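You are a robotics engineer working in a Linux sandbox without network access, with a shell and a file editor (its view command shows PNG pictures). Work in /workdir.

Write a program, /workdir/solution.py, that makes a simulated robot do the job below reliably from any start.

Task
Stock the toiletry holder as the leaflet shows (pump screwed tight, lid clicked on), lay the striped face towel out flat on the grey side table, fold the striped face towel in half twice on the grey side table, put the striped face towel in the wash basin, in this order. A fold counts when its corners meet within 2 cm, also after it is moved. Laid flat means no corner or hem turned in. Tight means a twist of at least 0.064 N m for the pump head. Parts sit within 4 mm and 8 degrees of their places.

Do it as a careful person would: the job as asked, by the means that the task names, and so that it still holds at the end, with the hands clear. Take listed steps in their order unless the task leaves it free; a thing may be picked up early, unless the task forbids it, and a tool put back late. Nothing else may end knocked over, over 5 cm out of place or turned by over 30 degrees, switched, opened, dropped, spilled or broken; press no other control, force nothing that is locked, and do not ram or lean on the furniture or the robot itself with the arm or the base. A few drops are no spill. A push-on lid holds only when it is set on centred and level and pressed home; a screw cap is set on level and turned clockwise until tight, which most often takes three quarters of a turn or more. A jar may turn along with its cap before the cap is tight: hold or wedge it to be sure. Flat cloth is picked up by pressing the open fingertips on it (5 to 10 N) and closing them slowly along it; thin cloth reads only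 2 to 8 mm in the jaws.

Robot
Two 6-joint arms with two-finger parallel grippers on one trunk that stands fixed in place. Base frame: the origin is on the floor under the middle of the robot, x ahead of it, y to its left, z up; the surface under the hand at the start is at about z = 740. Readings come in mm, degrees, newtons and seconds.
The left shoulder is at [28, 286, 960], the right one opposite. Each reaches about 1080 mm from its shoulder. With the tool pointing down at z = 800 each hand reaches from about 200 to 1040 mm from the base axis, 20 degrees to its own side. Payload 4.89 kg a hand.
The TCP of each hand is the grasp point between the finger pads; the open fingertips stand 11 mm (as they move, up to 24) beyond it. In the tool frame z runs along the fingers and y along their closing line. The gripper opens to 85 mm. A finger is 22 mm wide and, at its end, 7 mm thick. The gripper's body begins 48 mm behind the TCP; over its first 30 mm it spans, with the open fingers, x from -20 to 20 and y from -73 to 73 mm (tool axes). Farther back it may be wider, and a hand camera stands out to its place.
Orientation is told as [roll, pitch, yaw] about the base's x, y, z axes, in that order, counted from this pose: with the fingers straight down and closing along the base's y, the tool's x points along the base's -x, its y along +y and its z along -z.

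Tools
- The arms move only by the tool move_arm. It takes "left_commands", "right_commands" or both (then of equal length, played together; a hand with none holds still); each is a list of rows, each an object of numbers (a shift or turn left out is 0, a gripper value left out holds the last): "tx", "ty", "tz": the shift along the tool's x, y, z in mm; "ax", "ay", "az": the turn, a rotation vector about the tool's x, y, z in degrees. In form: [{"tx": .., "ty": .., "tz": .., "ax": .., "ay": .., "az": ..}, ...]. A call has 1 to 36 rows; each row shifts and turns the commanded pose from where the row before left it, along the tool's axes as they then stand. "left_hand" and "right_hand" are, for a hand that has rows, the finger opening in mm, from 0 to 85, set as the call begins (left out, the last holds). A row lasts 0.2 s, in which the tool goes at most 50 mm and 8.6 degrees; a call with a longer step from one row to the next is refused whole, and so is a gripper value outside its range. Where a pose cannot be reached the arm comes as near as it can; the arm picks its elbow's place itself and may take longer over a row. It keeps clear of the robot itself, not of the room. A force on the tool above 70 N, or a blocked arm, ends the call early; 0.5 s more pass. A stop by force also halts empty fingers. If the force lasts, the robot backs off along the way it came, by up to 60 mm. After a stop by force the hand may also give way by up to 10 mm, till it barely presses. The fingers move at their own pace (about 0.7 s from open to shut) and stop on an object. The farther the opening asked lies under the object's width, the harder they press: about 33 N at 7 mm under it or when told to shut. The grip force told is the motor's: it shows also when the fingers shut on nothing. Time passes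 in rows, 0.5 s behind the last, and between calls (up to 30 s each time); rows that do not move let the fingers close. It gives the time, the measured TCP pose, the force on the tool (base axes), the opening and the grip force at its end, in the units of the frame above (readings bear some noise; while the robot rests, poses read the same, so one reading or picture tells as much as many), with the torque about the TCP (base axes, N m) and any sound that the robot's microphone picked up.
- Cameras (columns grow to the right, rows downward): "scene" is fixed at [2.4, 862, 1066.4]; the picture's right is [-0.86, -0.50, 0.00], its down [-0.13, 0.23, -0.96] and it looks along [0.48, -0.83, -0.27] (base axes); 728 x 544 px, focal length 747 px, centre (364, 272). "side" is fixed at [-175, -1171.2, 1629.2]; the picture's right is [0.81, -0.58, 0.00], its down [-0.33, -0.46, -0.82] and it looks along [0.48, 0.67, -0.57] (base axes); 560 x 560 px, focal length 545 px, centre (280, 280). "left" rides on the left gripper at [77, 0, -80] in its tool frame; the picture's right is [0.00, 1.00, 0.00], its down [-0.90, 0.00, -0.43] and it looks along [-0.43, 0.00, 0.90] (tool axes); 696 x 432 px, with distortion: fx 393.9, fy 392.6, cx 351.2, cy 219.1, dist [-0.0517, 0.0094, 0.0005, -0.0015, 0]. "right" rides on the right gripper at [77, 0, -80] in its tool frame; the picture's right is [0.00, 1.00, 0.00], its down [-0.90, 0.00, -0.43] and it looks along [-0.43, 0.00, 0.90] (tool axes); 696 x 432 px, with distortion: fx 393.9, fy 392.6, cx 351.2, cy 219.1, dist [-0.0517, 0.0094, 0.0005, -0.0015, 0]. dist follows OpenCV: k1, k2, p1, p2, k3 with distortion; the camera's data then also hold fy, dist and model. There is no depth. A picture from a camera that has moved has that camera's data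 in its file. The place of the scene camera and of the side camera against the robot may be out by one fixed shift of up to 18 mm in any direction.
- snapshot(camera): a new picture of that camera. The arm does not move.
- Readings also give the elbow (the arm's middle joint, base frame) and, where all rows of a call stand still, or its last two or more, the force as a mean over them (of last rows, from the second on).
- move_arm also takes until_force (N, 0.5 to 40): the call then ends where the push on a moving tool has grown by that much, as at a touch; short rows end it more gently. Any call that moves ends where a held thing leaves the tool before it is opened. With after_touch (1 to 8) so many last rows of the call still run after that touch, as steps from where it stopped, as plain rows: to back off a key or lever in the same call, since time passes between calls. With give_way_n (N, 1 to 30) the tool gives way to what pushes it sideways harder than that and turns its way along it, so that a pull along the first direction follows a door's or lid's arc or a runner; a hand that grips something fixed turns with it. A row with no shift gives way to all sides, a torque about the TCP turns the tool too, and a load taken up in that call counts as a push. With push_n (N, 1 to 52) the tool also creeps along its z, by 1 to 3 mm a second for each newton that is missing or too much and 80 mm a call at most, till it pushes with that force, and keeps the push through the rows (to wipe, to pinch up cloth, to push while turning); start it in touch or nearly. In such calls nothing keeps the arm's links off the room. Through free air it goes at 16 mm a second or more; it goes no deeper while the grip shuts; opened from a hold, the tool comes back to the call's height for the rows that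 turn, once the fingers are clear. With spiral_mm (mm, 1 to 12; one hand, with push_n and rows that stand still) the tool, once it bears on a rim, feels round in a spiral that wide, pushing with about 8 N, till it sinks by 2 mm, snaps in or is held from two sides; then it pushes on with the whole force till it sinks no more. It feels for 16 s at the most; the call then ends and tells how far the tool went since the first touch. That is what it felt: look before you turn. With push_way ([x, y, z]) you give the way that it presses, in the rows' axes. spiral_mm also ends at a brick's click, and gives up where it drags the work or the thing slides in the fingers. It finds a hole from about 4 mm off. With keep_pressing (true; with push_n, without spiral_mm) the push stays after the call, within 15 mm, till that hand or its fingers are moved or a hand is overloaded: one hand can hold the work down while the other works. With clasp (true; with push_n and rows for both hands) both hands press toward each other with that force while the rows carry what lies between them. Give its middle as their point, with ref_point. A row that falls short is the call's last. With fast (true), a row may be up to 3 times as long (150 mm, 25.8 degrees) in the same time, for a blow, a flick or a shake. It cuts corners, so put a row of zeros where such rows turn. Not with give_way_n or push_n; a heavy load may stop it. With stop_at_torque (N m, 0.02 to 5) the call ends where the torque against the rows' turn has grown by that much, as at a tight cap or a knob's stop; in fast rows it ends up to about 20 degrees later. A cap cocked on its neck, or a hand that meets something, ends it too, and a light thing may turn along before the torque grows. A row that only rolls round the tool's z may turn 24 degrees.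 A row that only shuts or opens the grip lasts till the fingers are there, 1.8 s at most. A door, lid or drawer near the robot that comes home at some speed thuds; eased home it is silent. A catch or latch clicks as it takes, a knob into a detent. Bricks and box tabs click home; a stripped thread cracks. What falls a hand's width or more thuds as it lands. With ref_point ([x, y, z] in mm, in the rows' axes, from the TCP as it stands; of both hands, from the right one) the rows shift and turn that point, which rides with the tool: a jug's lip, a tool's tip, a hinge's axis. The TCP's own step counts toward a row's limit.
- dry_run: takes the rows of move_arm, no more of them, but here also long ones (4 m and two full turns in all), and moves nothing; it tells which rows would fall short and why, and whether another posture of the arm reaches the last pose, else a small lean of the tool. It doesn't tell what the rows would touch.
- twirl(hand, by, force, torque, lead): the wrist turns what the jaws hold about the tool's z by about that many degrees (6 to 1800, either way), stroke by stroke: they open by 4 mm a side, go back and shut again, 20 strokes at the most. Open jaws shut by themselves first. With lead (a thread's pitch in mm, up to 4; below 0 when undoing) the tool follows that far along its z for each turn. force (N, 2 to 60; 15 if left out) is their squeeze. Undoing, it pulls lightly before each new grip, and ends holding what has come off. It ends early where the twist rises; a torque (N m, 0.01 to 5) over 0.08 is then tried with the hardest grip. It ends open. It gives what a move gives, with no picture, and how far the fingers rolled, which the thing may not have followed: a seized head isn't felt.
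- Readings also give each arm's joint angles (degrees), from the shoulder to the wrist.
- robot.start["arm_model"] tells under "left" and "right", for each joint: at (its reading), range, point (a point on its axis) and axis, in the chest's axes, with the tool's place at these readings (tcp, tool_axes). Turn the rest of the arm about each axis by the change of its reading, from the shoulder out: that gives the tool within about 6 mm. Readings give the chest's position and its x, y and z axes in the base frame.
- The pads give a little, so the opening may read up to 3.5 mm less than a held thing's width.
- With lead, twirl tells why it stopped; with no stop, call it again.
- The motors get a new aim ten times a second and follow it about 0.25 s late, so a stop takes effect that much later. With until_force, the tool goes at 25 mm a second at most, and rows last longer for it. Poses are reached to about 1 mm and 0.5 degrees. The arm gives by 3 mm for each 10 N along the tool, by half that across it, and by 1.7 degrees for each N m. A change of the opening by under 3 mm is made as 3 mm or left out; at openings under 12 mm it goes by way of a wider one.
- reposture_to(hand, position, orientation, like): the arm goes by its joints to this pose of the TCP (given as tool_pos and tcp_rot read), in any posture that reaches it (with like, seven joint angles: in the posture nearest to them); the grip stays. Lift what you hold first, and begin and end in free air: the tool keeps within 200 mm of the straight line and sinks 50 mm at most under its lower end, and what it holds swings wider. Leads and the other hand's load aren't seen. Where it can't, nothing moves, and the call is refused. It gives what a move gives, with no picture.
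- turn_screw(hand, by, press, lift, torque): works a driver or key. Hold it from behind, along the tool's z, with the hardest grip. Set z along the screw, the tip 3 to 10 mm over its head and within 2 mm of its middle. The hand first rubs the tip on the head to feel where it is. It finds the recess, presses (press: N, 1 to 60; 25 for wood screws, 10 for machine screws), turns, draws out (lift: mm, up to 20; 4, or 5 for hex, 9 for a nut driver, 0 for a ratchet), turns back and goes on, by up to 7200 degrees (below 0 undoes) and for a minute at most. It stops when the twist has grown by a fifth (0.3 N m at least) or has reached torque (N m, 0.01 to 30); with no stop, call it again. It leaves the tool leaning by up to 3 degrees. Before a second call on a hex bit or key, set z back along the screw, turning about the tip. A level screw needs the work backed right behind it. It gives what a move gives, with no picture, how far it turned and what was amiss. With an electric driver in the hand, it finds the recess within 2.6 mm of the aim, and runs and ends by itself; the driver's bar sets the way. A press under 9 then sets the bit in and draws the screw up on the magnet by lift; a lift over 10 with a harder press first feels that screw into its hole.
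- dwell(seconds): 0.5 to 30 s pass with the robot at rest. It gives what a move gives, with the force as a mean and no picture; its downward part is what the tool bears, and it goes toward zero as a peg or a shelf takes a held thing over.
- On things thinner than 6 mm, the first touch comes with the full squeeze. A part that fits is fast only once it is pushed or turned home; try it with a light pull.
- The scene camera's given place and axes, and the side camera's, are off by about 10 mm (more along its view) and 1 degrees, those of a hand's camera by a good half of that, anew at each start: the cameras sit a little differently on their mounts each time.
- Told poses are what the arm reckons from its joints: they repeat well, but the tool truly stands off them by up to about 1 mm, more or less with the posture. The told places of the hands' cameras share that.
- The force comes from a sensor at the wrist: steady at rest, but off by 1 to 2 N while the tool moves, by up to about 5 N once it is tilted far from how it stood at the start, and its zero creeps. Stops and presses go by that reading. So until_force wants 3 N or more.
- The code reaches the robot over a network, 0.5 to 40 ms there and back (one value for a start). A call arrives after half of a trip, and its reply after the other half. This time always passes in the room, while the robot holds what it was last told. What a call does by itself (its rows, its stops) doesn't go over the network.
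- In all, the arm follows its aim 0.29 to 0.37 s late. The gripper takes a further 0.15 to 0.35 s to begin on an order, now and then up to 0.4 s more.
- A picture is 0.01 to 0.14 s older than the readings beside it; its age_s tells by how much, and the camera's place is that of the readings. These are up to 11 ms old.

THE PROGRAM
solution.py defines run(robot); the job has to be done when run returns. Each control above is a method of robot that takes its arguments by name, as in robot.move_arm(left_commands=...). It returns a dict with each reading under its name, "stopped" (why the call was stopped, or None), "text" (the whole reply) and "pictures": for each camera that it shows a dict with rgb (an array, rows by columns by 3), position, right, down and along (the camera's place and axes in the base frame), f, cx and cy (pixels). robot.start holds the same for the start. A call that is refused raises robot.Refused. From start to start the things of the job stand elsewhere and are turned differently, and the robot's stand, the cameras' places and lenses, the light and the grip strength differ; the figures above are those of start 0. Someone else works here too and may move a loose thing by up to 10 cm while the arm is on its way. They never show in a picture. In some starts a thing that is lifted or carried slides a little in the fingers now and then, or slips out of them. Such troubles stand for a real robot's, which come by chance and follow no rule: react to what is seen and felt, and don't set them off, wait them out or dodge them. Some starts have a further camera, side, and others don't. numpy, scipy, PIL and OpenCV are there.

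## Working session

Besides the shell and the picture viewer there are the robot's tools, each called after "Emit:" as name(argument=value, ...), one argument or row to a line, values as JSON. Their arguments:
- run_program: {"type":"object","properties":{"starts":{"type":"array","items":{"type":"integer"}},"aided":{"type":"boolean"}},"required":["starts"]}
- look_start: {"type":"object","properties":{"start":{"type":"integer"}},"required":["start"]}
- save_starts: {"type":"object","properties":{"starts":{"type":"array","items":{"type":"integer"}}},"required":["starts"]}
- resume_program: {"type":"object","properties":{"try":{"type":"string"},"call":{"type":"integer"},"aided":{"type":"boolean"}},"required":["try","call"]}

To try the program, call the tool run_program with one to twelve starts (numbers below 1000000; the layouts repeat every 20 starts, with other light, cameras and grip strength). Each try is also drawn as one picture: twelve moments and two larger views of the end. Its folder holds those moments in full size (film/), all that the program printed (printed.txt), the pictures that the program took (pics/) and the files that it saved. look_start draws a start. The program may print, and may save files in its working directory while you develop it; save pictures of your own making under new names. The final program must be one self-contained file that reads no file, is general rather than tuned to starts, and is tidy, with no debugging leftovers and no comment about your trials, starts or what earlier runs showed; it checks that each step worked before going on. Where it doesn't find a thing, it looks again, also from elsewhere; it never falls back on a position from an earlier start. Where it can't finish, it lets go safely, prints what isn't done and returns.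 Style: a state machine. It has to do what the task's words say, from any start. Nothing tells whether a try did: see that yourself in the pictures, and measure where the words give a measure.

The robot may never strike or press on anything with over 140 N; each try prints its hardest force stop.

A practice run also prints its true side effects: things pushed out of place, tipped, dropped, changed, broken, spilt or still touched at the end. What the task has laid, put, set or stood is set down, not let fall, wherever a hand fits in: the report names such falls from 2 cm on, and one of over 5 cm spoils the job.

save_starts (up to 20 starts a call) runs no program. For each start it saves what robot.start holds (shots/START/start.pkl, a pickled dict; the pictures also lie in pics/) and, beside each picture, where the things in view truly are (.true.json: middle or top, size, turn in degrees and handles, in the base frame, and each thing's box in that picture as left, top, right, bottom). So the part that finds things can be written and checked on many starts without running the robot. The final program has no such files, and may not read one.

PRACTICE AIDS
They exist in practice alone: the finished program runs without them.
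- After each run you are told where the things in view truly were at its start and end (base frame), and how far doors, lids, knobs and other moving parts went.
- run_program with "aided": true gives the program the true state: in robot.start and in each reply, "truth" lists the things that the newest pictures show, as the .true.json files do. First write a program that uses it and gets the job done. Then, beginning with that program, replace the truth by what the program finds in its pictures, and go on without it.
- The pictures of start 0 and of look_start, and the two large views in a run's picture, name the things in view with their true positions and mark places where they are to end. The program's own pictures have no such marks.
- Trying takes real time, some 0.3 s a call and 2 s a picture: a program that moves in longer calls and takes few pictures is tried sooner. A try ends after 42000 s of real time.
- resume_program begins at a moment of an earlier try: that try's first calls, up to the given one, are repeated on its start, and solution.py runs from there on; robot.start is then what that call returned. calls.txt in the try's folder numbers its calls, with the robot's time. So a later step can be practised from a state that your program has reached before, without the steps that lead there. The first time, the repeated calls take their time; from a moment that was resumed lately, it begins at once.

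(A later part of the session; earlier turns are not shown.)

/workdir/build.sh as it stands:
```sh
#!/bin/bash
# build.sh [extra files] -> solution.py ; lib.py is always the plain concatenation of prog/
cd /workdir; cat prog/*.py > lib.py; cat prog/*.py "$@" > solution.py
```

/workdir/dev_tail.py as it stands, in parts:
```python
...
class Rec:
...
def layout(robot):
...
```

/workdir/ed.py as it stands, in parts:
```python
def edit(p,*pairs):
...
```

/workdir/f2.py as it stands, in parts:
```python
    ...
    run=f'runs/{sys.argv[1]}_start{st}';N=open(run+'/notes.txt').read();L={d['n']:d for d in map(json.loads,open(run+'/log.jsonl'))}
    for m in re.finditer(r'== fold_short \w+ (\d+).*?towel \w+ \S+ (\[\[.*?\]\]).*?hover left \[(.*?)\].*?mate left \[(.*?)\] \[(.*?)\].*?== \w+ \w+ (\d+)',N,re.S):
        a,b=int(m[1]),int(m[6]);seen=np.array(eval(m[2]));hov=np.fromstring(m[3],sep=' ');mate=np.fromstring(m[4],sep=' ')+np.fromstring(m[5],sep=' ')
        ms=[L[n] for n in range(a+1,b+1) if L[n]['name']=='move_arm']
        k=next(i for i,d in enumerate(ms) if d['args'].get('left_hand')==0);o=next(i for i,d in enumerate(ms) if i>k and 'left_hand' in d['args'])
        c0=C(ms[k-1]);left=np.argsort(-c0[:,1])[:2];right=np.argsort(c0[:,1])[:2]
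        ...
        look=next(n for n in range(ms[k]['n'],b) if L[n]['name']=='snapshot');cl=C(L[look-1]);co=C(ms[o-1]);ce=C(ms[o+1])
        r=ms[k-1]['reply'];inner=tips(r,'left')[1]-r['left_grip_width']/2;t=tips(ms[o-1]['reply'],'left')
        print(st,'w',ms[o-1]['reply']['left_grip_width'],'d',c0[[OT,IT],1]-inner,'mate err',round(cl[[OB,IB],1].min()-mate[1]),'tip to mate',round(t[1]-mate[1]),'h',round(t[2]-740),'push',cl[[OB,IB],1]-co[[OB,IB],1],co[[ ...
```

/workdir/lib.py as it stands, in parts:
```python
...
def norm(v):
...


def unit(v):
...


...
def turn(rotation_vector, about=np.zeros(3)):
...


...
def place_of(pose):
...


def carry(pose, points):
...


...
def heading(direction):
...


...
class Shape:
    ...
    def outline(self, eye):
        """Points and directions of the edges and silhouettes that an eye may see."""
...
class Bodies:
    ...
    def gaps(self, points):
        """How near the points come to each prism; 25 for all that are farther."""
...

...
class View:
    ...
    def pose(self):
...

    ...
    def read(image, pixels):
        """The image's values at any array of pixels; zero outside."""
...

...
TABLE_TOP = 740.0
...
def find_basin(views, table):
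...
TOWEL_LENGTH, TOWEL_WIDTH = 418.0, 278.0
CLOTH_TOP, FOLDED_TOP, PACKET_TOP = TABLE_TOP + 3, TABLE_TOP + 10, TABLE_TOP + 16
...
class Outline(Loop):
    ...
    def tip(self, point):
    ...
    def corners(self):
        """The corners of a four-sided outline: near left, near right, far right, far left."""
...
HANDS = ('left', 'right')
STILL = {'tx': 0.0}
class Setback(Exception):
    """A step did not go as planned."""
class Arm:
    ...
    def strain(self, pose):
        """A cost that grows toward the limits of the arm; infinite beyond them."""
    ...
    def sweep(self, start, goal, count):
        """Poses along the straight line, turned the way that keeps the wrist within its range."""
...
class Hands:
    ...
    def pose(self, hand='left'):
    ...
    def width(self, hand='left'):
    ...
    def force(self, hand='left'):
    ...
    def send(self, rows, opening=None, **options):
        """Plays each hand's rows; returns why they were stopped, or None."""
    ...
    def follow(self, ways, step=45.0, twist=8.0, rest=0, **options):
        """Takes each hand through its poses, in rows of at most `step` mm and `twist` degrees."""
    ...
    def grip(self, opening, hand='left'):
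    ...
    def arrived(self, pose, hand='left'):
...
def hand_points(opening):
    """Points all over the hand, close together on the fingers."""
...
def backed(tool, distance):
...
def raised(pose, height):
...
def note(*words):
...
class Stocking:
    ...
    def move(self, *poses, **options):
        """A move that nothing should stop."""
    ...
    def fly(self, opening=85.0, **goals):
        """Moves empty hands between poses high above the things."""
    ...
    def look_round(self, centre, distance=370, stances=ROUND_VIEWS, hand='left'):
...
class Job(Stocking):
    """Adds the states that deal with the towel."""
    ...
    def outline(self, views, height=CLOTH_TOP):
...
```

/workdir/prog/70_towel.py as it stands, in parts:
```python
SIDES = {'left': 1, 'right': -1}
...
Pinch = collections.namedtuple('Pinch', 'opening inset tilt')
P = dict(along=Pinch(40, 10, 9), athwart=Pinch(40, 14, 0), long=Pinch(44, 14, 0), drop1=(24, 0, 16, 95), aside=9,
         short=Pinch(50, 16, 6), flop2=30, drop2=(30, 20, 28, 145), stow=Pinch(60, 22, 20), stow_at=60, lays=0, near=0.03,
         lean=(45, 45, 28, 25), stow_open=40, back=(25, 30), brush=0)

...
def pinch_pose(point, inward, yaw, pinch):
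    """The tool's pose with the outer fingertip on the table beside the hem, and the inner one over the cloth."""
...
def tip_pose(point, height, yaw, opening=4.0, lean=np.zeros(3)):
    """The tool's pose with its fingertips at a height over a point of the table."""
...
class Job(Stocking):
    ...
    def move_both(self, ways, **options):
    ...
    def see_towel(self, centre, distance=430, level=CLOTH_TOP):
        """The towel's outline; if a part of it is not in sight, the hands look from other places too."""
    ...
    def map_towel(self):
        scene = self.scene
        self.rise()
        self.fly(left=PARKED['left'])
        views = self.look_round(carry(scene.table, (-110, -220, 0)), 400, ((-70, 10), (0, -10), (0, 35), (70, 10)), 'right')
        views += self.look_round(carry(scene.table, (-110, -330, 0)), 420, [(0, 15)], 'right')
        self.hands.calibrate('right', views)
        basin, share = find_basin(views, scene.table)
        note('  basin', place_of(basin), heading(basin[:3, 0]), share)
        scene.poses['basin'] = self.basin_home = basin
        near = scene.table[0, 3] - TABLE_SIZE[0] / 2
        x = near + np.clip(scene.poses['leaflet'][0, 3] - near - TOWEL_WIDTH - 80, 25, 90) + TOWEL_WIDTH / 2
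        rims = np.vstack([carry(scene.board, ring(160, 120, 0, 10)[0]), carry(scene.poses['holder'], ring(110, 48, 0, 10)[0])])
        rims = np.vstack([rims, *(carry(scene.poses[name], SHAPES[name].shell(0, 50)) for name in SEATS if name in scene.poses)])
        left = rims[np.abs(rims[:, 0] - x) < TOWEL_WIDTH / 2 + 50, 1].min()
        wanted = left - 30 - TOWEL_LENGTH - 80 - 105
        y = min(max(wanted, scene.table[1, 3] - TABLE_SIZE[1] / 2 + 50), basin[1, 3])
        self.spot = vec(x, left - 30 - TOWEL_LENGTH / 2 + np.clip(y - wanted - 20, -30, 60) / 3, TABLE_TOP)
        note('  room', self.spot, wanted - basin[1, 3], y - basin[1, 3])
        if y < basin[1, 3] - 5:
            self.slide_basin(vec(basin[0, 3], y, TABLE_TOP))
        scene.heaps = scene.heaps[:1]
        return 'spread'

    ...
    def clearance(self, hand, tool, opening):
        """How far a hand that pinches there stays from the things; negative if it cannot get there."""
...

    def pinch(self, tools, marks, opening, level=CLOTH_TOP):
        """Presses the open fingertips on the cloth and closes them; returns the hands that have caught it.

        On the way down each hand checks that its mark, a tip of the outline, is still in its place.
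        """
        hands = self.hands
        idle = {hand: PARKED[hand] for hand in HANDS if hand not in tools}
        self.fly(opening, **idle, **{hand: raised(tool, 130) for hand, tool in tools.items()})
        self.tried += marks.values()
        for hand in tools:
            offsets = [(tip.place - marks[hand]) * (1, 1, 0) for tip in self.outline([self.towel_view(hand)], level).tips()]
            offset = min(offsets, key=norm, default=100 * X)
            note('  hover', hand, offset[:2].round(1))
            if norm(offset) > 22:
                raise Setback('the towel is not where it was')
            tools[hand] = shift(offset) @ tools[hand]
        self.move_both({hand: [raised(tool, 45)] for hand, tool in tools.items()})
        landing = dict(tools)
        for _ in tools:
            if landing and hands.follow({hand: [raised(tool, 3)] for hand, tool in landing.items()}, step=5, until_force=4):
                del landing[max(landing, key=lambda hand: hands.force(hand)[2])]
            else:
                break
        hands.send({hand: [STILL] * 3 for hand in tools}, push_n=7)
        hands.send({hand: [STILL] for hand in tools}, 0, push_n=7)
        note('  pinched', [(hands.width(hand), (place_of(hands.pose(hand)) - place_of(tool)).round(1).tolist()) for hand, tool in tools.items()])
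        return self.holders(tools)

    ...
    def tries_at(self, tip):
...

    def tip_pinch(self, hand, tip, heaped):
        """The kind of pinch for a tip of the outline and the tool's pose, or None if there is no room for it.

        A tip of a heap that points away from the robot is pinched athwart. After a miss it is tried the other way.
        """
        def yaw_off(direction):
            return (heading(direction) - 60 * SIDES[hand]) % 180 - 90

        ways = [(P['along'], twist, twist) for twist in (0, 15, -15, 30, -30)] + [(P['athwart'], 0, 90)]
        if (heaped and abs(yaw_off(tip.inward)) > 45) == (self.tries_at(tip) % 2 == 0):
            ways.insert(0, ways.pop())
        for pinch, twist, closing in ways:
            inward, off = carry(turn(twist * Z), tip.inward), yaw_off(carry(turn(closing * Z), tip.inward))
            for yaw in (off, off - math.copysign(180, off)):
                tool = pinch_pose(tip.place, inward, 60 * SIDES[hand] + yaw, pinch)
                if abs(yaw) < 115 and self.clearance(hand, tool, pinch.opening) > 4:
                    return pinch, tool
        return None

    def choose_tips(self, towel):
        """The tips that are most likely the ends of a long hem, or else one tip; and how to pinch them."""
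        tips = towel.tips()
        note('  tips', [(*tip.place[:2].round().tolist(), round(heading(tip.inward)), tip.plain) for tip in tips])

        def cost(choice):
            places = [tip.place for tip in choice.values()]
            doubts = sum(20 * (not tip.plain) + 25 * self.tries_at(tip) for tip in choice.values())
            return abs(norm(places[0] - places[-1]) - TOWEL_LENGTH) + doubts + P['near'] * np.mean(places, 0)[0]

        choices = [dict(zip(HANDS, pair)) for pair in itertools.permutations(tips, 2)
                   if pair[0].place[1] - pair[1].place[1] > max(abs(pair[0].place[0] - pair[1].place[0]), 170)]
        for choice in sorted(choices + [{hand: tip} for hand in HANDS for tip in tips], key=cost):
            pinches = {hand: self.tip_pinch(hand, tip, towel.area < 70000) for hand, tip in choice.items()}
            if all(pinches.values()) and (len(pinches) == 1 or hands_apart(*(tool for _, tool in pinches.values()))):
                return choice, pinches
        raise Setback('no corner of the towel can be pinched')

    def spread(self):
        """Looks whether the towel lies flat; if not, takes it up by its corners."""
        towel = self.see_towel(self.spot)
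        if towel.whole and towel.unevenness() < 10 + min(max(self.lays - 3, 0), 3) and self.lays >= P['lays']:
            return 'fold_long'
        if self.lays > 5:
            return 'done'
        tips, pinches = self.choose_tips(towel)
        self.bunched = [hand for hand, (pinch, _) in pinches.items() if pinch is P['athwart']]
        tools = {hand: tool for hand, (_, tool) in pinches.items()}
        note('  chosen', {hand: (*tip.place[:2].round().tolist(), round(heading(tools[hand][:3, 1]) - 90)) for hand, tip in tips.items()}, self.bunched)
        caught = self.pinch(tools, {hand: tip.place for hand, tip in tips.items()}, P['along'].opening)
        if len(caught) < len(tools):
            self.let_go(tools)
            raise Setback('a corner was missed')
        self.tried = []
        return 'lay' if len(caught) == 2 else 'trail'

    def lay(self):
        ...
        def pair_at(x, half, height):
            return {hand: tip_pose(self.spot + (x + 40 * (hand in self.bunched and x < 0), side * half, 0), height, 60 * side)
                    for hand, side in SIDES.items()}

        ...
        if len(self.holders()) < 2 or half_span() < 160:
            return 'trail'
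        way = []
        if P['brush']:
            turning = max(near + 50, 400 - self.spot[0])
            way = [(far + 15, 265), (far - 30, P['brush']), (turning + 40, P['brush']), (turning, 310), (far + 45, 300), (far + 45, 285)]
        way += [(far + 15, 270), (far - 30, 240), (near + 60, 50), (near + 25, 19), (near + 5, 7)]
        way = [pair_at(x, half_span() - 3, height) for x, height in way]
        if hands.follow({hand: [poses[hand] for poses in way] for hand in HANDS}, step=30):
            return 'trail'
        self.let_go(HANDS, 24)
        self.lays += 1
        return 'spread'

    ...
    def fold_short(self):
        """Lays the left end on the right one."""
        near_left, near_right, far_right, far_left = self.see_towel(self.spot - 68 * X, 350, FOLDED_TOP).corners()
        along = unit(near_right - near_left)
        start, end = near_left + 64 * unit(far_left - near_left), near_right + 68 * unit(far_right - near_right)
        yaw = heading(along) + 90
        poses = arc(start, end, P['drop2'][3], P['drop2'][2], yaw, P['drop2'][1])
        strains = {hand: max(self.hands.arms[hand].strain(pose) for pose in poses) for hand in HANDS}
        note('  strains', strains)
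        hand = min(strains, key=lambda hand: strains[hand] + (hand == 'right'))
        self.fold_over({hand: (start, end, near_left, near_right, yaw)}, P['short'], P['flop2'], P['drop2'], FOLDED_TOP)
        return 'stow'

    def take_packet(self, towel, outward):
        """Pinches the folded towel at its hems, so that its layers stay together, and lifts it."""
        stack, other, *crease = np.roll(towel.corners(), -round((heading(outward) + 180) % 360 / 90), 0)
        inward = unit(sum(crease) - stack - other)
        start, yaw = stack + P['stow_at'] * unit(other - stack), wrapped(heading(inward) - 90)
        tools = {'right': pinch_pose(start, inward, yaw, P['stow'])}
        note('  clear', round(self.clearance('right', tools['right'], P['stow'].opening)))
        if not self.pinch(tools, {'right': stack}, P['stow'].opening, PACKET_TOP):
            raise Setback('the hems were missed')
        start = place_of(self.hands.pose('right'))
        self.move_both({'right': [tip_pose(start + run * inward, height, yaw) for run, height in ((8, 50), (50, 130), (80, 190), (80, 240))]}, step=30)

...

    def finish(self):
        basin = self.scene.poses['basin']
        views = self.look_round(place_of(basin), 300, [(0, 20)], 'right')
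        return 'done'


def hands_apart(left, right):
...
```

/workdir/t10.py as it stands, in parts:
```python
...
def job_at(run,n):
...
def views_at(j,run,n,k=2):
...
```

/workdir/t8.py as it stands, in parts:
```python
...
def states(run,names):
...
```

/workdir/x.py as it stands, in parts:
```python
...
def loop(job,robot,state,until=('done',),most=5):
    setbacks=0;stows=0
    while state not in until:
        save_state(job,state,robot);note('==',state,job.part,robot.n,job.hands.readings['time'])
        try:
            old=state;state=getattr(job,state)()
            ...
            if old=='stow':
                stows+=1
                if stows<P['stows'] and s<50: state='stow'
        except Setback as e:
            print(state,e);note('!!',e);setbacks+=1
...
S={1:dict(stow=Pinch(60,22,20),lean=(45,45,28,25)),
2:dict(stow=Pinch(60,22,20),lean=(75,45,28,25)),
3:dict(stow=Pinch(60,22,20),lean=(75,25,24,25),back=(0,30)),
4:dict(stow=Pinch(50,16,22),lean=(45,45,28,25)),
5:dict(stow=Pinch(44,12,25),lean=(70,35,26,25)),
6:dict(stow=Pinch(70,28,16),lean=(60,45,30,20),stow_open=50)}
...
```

```bash
cd /workdir; export OMP_NUM_THREADS=1 OPENBLAS_NUM_THREADS=1; python - <<'E'
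from ed import edit
s=open('prog/70_towel.py').read()
a=s.index("    def tip_pinch(");b=s.index("    def spread(")
s=s[:a]+'''    def tip_pinch(self, hand, tip, heaped):
        """The kind of pinch for a tip of the outline and the tool's pose, or None if there is no room for it.

        The fingers close toward the tip; after two misses they close athwart.
        """
        side, tries = SIDES[hand], self.tries_at(tip)
        pinch = P['heap'] if heaped and not tip.plain else P['along']
        ways = [(pinch._replace(inset=pinch.inset + 3 * (tries % 3)), twist, twist) for twist in (0, 15, -15, 30, -30, 45, -45)]
        for pinch, twist, closing in [(P['athwart'], 0, 90)] * (tries % 3 == 2) + ways:
            inward = carry(turn(twist * Z), tip.inward)
            point = tip.place + 17 * (tip.inward - (tip.inward @ inward) * inward)
            yaw = side * (heading(tip.inward) + closing + 90) % 180
            for yaw in (yaw, yaw - math.copysign(180, yaw - 60)):
                tool = pinch_pose(point, inward, side * yaw, pinch)
                if abs(yaw - 60) < 121 and self.clearance(hand, tool, pinch.opening) > 4:
                    return pinch, tool
        return None

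    def choose_tips(self, towel):
        """The tips that are most likely the ends of a long hem, or else one tip; and how to pinch them."""
        tips = towel.tips()
        note('  tips', [(*tip.place[:2].round().tolist(), round(heading(tip.inward)), tip.plain) for tip in tips])

        def cost(choice):
            places = [tip.place for tip in choice.values()]
            excess = norm(places[0] - places[-1]) - TOWEL_LENGTH
            doubts = sum(25 * (not tip.plain) + 12 * self.tries_at(tip) for tip in choice.values())
            return max(2 * excess - 20, -0.6 * excess, 0) + doubts + P['near'] * np.mean(places, 0)[0]

        choices = [dict(zip(HANDS, pair)) for pair in itertools.permutations(tips, 2)
                   if pair[0].place[1] - pair[1].place[1] > max(0.9 * abs(pair[0].place[0] - pair[1].place[0]), 170)]
        choices += [{hand: tip} for hand in HANDS for tip in tips if SIDES[hand] * (tip.place - self.spot)[1] > -60]
        for choice in sorted(choices, key=cost):
            pinches = {hand: self.tip_pinch(hand, tip, towel.area < 45000) for hand, tip in choice.items()}
            if all(pinches.values()) and (len(pinches) == 1 or hands_apart(*(tool for _, tool in pinches.values()))):
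                return choice, pinches
        raise Setback('no corner of the towel can be pinched')

'''+s[b:]
a=s.index("    def take_packet(");b=s.index("    def finish(")
s=s[:a]+'''    def take_packet(self, towel):
        """Pinches the folded towel at its crease and peels it off the table."""
        near_left, near_right, far_right, far_left = towel.corners()
        inward = unit(near_right + far_right - near_left - far_left)
        start, yaw = near_left + P['stow_at'] * unit(far_left - near_left), heading(inward) + 90
        tools = {'right': pinch_pose(start, inward, yaw, P['stow'])}
        note('  clear', round(self.clearance('right', tools['right'], P['stow'].opening)))
        if not self.pinch(tools, {'right': near_left}, P['stow'].opening, PACKET_TOP, P['press']):
            raise Setback('the crease was missed')
        start = place_of(self.hands.pose('right'))
        self.move_both({'right': [tip_pose(start + run * inward, height, yaw) for run, height in ((8, 50), (50, 130), (80, 190), (80, 240))]}, step=30)

    def packet_way(self, place, outward):
        """The poses that draw the hanging towel down on a place, with its crease pointing `outward`."""
        lean, height, end = P['lean']
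        way = [(-125, 240, 0), (-125, 195, 0), (-105, 165, 0), (-70, 130, 0), (end - 75, 55, lean / 2), (end - 35, height + 8, lean), (end, height, lean)]
        return [tip_pose(place + run * outward, height + place[2] - TABLE_TOP, heading(outward) - 90, 14, lean * outward) for run, height, lean in way]

    def lay_packet(self, way):
        hands = self.hands
        self.move(*hands.arms['right'].sweep(hands.pose('right'), way[0], 4), hand='right', step=30, rest=3)
        self.move_both({'right': way[1:]}, step=22)
        note('  let go', hands.width('right'), place_of(hands.pose('right')), hands.force('right'))
        hands.grip(P['stow_open'], 'right')
        self.move_both({'right': [backed(way[-1], 60), raised(backed(way[-1], 60), 60)]}, step=12)

    def stow(self):
        """Lays the folded towel lengthwise in the basin."""
        scene, hands = self.scene, self.hands
        towel = self.see_towel(self.spot - (68, 100, 0), 350, PACKET_TOP)
        if P['trials']:
            P['trials'] -= 1
            self.take_packet(towel)
            self.lay_packet(self.packet_way(self.spot + (-50, -80, 0), Y))
            return 'stow'
        basin, share = find_basin(towel.views + self.look_round(place_of(scene.poses['basin']), 400, [(0, 15)], 'right'), scene.table)
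        note('  basin', place_of(basin), heading(basin[:3, 0]), share)
        scene.poses['basin'] = basin
        self.take_packet(towel)
        bodies = scene.bodies()

        def cost(way):
            gap = min(bodies.gaps(carry(pose, hand_points(40))).min() for pose in way)
            note('  way', [round(float(hands.arms['right'].strain(pose)), 1) for pose in way], gap)
            return max(map(hands.arms['right'].strain, way)) + max(12 - gap, 0)

        self.lay_packet(min((self.packet_way(carry(basin, (0, 0, 4)), side * basin[:3, 0]) for side in (-1, 1)), key=cost))
        return 'finish'

'''+s[b:]
open('prog/70_towel.py','w').write(s)
edit('prog/70_towel.py',
("flop2=30, drop2=(30, 20, 28, 145), stow=Pinch(60, 22, 20), stow_at=60,","flop2=34, drop2=(30, 20, 28, 145), stow=Pinch(60, 22, 12), stow_at=60, press=8, heap=Pinch(40, 10, 9), trials=0,"),
("lean=(45, 45, 28, 25), stow_open=40, back=(25, 30), brush=0)","lean=(0, 18, 90), stow_open=40, brush=210)"),
("aside=9","aside=10"),
("def pinch(self, tools, marks, opening, level=CLOTH_TOP):","def pinch(self, tools, marks, opening, level=CLOTH_TOP, force=7):"),
("[STILL] * 3 for hand in tools}, push_n=7)","[STILL] * 3 for hand in tools}, push_n=force)"),
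("tools}, 0, push_n=7)","tools}, 0, push_n=force)"),
("""        for hand in tools:
            offsets = [""","""        for hand in tools:
            if not hands.arrived(raised(tools[hand], 130), hand):
                raise Setback('a hand fell short of the towel')
            offsets = ["""),
("{hand: tip.place for hand, tip in tips.items()}, P['along'].opening)","{hand: tip.place for hand, tip in tips.items()}, {hand: pinch.opening for hand, (pinch, _) in pinches.items()})"),
("self.fly(opening, **idle,","""if isinstance(opening, dict):
            hands.send({hand: [STILL] for hand in tools}, **{hand + '_hand': float(width) for hand, width in opening.items()})
            opening = None
        self.fly(opening, **idle,"""),
("x + 40 * (hand in self.bunched and x < 0)","x + 80 * (hand in self.bunched and x < 0)"),
("""        if hands.follow({hand: [poses[hand] for poses in way] for hand in HANDS}, step=30):
            return 'trail'
""","""        if hands.follow({hand: [poses[hand] for poses in way] for hand in HANDS}, step=30) and hands.pose()[2, 3] > 820:
            return 'trail'
"""),
("TOWEL_WIDTH - 80, 25, 90)","TOWEL_WIDTH - 68, 25, 105)"),
("if self.lays > 5:","if self.lays > 3:"),
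)
edit('f2.py',(r"hover left \[(.*?)\].*?mate left \[(.*?)\] \[(.*?)\]",r"hover (\w+).*?mate \w+ \[(.*?)\] \d+ \[(.*?)\]"),("hov=np.fromstring(m[3],sep=' ');","H=m[3];"),("'left_hand'","H+'_hand'"),("tips(r,'left')","tips(r,H)"),("'left_grip_width'","H+'_grip_width'"),("['reply'],'left')","['reply'],H)"))
E
cat ed.py; python f2.py 022 8 6 9 10 12 13 19
```

```text
def edit(p,*pairs):
    p='/workdir/'+p;s=open(p).read()
    for a,b in pairs:
        assert s.count(a)==1,(a,s.count(a))
        s=s.replace(a,b)
    open(p,'w').write(s)Traceback (most recent call last):
  File "<stdin>", line 121, in <module>
  File "/workdir/ed.py", line 4, in edit
    assert s.count(a)==1,(a,s.count(a))
           ^^^^^^^^^^^^^
AssertionError: ("'left_hand'", 2)
Traceback (most recent call last):
  File "/workdir/f2.py", line 11, in <module>
    a,b=int(m[1]),int(m[6]);seen=np.array(eval(m[2]));hov=np.fromstring(m[3],sep=' ');mate=np.fromstring(m[4],sep=' ')+np.fromstring(m[5],sep=' ')
                                                                                           ~~~~~~~~~~~~~^^^^^^^^^^^^^^
ValueError: string or file could not be read to its end due to unmatched data
```

```bash
cd /workdir; export OMP_NUM_THREADS=1 OPENBLAS_NUM_THREADS=1; python - <<'E'
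s=open('f2.py').read()
for a,b in ((r"hover left \[(.*?)\].*?mate left \[(.*?)\] \[(.*?)\]",r"hover (\w+).*?mate \w+ \[(.*?)\] \d+ \[(.*?)\]"),("hov=np.fromstring(m[3],sep=' ');","H=m[3];"),("'left_hand'","H+'_hand'"),("tips(r,'left')","tips(r,H)"),("'left_grip_width'","H+'_grip_width'"),("['reply'],'left')","['reply'],H)")): s=s.replace(a,b)
open('f2.py','w').write(s)
s=open('x.py').read();a=s.index('S={1')
s=s[:a].replace("""                stows+=1
                if stows<P['stows'] and s<50: state='stow'
""","""                if s>60 and state=='stow': break
""")+'''S={1:dict(stow=Pinch(60,22,12),stow_at=68),
2:dict(stow=Pinch(60,22,12),stow_at=45),
3:dict(stow=Pinch(76,30,9),stow_at=62,stow_open=50,lean=(0,22,80)),
4:dict(stow=Pinch(76,30,9),stow_at=62,stow_open=50,lean=(20,22,60),press=12),
5:dict(stow=Pinch(50,16,14),stow_at=60,lean=(0,16,95)),
6:dict(stow=Pinch(66,22,4),stow_at=60,lean=(0,18,90),press=12)}
A,B,C,D=Pinch(40,10,9),Pinch(40,13,6),Pinch(32,9,12),Pinch(36,12,14)
V={0:(1,A),10:(2,B),15:(3,C),1:(4,D),11:(5,A),18:(6,B),2:(1,C),3:(2,D),4:(3,A),5:(4,B),7:(5,C),14:(6,D)}
def run(robot):
    v=V[layout(robot)]
    P.update(S[v[0]],heap=v[1],trials=1)
    robot=Rec(robot);job=Job(robot);job._start={k:v for k,v in robot.start.items() if k!='pictures'}
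    loop(job,robot,'map_table')
'''
open('x.py','w').write(s)
E
./build.sh dev_tail.py x.py; python f2.py 022 8 6 9 10 12 13 19; cat > t11.py <<'E'
from t8 import *
lib.note=lambda *a:None
for a in sys.argv[2:]:
    st,i=a.split(':');run=f'{sys.argv[1]}_start{st}';n=states(run,('spread',))[int(i)][1]
    j=job_at(run,n);V,D=views_at(j,run,n+1);o=j.outline(V);tips,p=j.choose_tips(o)
    print(a,{h:(tips[h].place[:2].round().tolist(),round(heading(p[h][1][:3,1])-90),round(j.clearance(h,p[h][1],40))) for h in tips})
E
python t11.py 022 0:0 10:0 15:0 1:0 11:0 18:0 1:1 11:1 18:1 10:1 10:2 15:2 6:1
```

```text
8 w 6.9 d [36. 27.] mate err 4 tip to mate 25 h 28 push [5. 4.] [0. 0.] land [28. 35.] OT,IT,IB [ 4. 11.  0.] x [ 3. 11.  2.]
6 w 7.2 d [43. 36.] mate err 3 tip to mate 30 h 28 push [7. 7.] [2. 0.] land [29. 38.] OT,IT,IB [ 4. 13.  9.] x [3. 3. 4.]
9 w 6.5 d [37. 30.] mate err 1 tip to mate 26 h 28 push [3. 3.] [0. 0.] land [33. 41.] OT,IT,IB [10. 18.  5.] x [2. 5. 0.]
10 w 6.4 d [36. 33.] mate err 2 tip to mate 26 h 29 push [3. 2.] [0. 0.] land [30. 41.] OT,IT,IB [ 9. 20.  5.] x [1. 4. 5.]
12 w 10.4 d [49. 41.] mate err 0 tip to mate 24 h 28 push [5. 5.] [ 0. -1.] land [23. 30.] OT,IT,IB [1. 8. 5.] x [-1.  0. -1.]
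13 w 6.4 d [45. 35.] mate err 4 tip to mate 30 h 27 push [6. 7.] [2. 0.] land [34. 42.] OT,IT,IB [ 8. 16.  7.] x [6. 5. 5.]
19 w 12.0 d [41. 37.] mate err 1 tip to mate 31 h 28 push [1. 1.] [1. 0.] land [26. 36.] OT,IT,IB [-2.  8.  3.] x [4. 7. 2.]
0:0 {'left': ([435.0, 32.0], 20, 25), 'right': ([534.0, -223.0], -147, 25)}
10:0 {'left': ([505.0, 200.0], 19, 25), 'right': ([601.0, -60.0], 23, 25)}
15:0 {'left': ([408.0, 82.0], 24, 25), 'right': ([509.0, -163.0], -146, 25)}
1:0 {'left': ([372.0, -6.0], 37, 25), 'right': ([508.0, -244.0], -152, 25)}
11:0 {'left': ([372.0, 95.0], 37, 25), 'right': ([506.0, -144.0], -152, 25)}
18:0 {'left': ([385.0, 62.0], 30, 25), 'right': ([505.0, -184.0], -155, 25)}
1:1 {'left': ([581.0, 41.0], -227, 25), 'right': ([482.0, -370.0], -140, 7)}
11:1 {'left': ([578.0, 83.0], -230, 25), 'right': ([502.0, -325.0], -99, 18)}
18:1 {'left': ([567.0, 109.0], -226, 15), 'right': ([524.0, -308.0], -142, 16)}
10:1 {'left': ([395.0, 201.0], 44, 22), 'right': ([509.0, -197.0], -162, 17)}
10:2 {'left': ([361.0, 190.0], 39, 25), 'right': ([616.0, -111.0], -103, 25)}
15:2 {'left': ([301.0, 55.0], 77, 25), 'right': ([588.0, -210.0], -90, 25)}
6:1 {'left': ([677.0, 201.0], -229, 15), 'right': ([618.0, -215.0], -145, 8)}
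```

```bash
cd /workdir; export OMP_NUM_THREADS=1 OPENBLAS_NUM_THREADS=1; python - <<'E'
from ed import edit
edit('prog/70_towel.py',
("""        for pinch, twist, closing in [(P['athwart'], 0, 90)] * (tries % 3 == 2) + ways:
""","""        for half_turn, (pinch, twist, closing) in itertools.product((0, 180), [(P['athwart'], 0, 90)] * (tries % 3 == 2) + ways):
"""),
("""            for yaw in (yaw, yaw - math.copysign(180, yaw - 60)):
                tool = pinch_pose(point, inward, side * yaw, pinch)
                if abs(yaw - 60) < 121 and self.clearance(hand, tool, pinch.opening) > 4:
                    return pinch, tool
""","""            yaw -= math.copysign(half_turn, yaw - 60)
            tool = pinch_pose(point, inward, side * yaw, pinch)
            if abs(yaw - 60) < 121 and self.clearance(hand, tool, pinch.opening) > 4:
                return pinch, tool
"""),("near_right + 68 * unit","near_right + 66 * unit"))
E
./build.sh dev_tail.py x.py; python t11.py 022 10:0 9:0 6:0 19:0 12:0 13:0 8:0
```

```text
10:0 {'left': ([505.0, 200.0], 19, 25), 'right': ([601.0, -60.0], -142, 25)}
9:0 {'left': ([474.0, 129.0], 26, 25), 'right': ([608.0, -115.0], -151, 25)}
6:0 {'left': ([450.0, 166.0], 23, 25), 'right': ([578.0, -80.0], -147, 25)}
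19:0 {'left': ([481.0, 166.0], 31, 25), 'right': ([598.0, -85.0], -145, 25)}
12:0 {'left': ([419.0, 107.0], 40, 25), 'right': ([531.0, -129.0], -147, 25)}
13:0 {'left': ([381.0, 73.0], 31, 25), 'right': ([515.0, -161.0], -148, 25)}
8:0 {'left': ([449.0, 60.0], 65, 13), 'right': ([579.0, -185.0], -152, 25)}
```

```bash
cd /workdir && ls && wc -l prog/*.py solution.py && cat x.py
```

```text
ba.json
ba.py
build.sh
dev_tail.py
devlib.py
dims.py
dims2.py
dv.py
ed.py
f2.py
f2h.py
lg.py
lib.py
ly.py
mont.py
notes.txt
nts.py
o1.txt
o2.txt
pics
prog
rectv.py
runs
shots
solution.py
src
start0
sw.py
t1.py
t10.py
t11.py
t12.py
t13.py
t14.py
t15.py
t16.py
t17.py
t18.py
t2.py
t3.py
t4.py
t5.py
t6.py
t7.py
t8.py
t9.py
t_cal.py
t_dry.py
t_find.py
t_hold.py
t_plan.py
t_table.py
tc.py
times.py
tl.py
truth.py
v
x.py
x1.py
    83 prog/00_head.py
   142 prog/10_shapes.py
   169 prog/20_vision.py
   154 prog/25_parts.py
   133 prog/30_table.py
   110 prog/35_cloth.py
   157 prog/40_robot.py
   158 prog/50_plan.py
   158 prog/55_scene.py
   350 prog/60_stock.py
   400 prog/70_towel.py
  2087 solution.py
  4101 total
def corners_now(job):
    t=[t for t in job.hands.readings.get('truth',[]) if t['name']=='striped face towel']
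    return np.array(t[0]['own_corners']) if t else None
def report(job,label):
    c=corners_now(job)
    if c is None: return 0
    s=max(norm(a[:2]-b[:2]) for a in c for b in c)
    note('  >>',label,' '.join(f'({p[0]:.0f},{p[1]:.0f},{p[2]-740:.0f})' for p in c),'spread',round(s));return s
def loop(job,robot,state,until=('done',),most=5):
    setbacks=0;stows=0
    while state not in until:
        save_state(job,state,robot);note('==',state,job.part,robot.n,job.hands.readings['time'])
        try:
            old=state;state=getattr(job,state)()
            if old in('lay','trail','fold_long','fold_short','stow'): s=report(job,old)
            if old=='stow':
                if s>60 and state=='stow': break
        except Setback as e:
            print(state,e);note('!!',e);setbacks+=1
            if setbacks>=most or state in('stow','finish','fold_short'):break
            if job.holders(): job.let_go(job.holders())
            state='spread'
        except Exception as e:
            note(_tb.format_exc());print(state,repr(e));break
        if state in('take','screw','press') or state=='survey' and 'holder' in job.scene.poses: state='map_towel'
    save_state(job,state,robot)
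S={1:dict(stow=Pinch(60,22,12),stow_at=68),
2:dict(stow=Pinch(60,22,12),stow_at=45),
3:dict(stow=Pinch(76,30,9),stow_at=62,stow_open=50,lean=(0,22,80)),
4:dict(stow=Pinch(76,30,9),stow_at=62,stow_open=50,lean=(20,22,60),press=12),
5:dict(stow=Pinch(50,16,14),stow_at=60,lean=(0,16,95)),
6:dict(stow=Pinch(66,22,4),stow_at=60,lean=(0,18,90),press=12)}
A,B,C,D=Pinch(40,10,9),Pinch(40,13,6),Pinch(32,9,12),Pinch(36,12,14)
V={0:(1,A),10:(2,B),15:(3,C),1:(4,D),11:(5,A),18:(6,B),2:(1,C),3:(2,D),4:(3,A),5:(4,B),7:(5,C),14:(6,D)}
def run(robot):
    v=V[layout(robot)]
    P.update(S[v[0]],heap=v[1],trials=1)
    robot=Rec(robot);job=Job(robot);job._start={k:v for k,v in robot.start.items() if k!='pictures'}
    loop(job,robot,'map_table')
```

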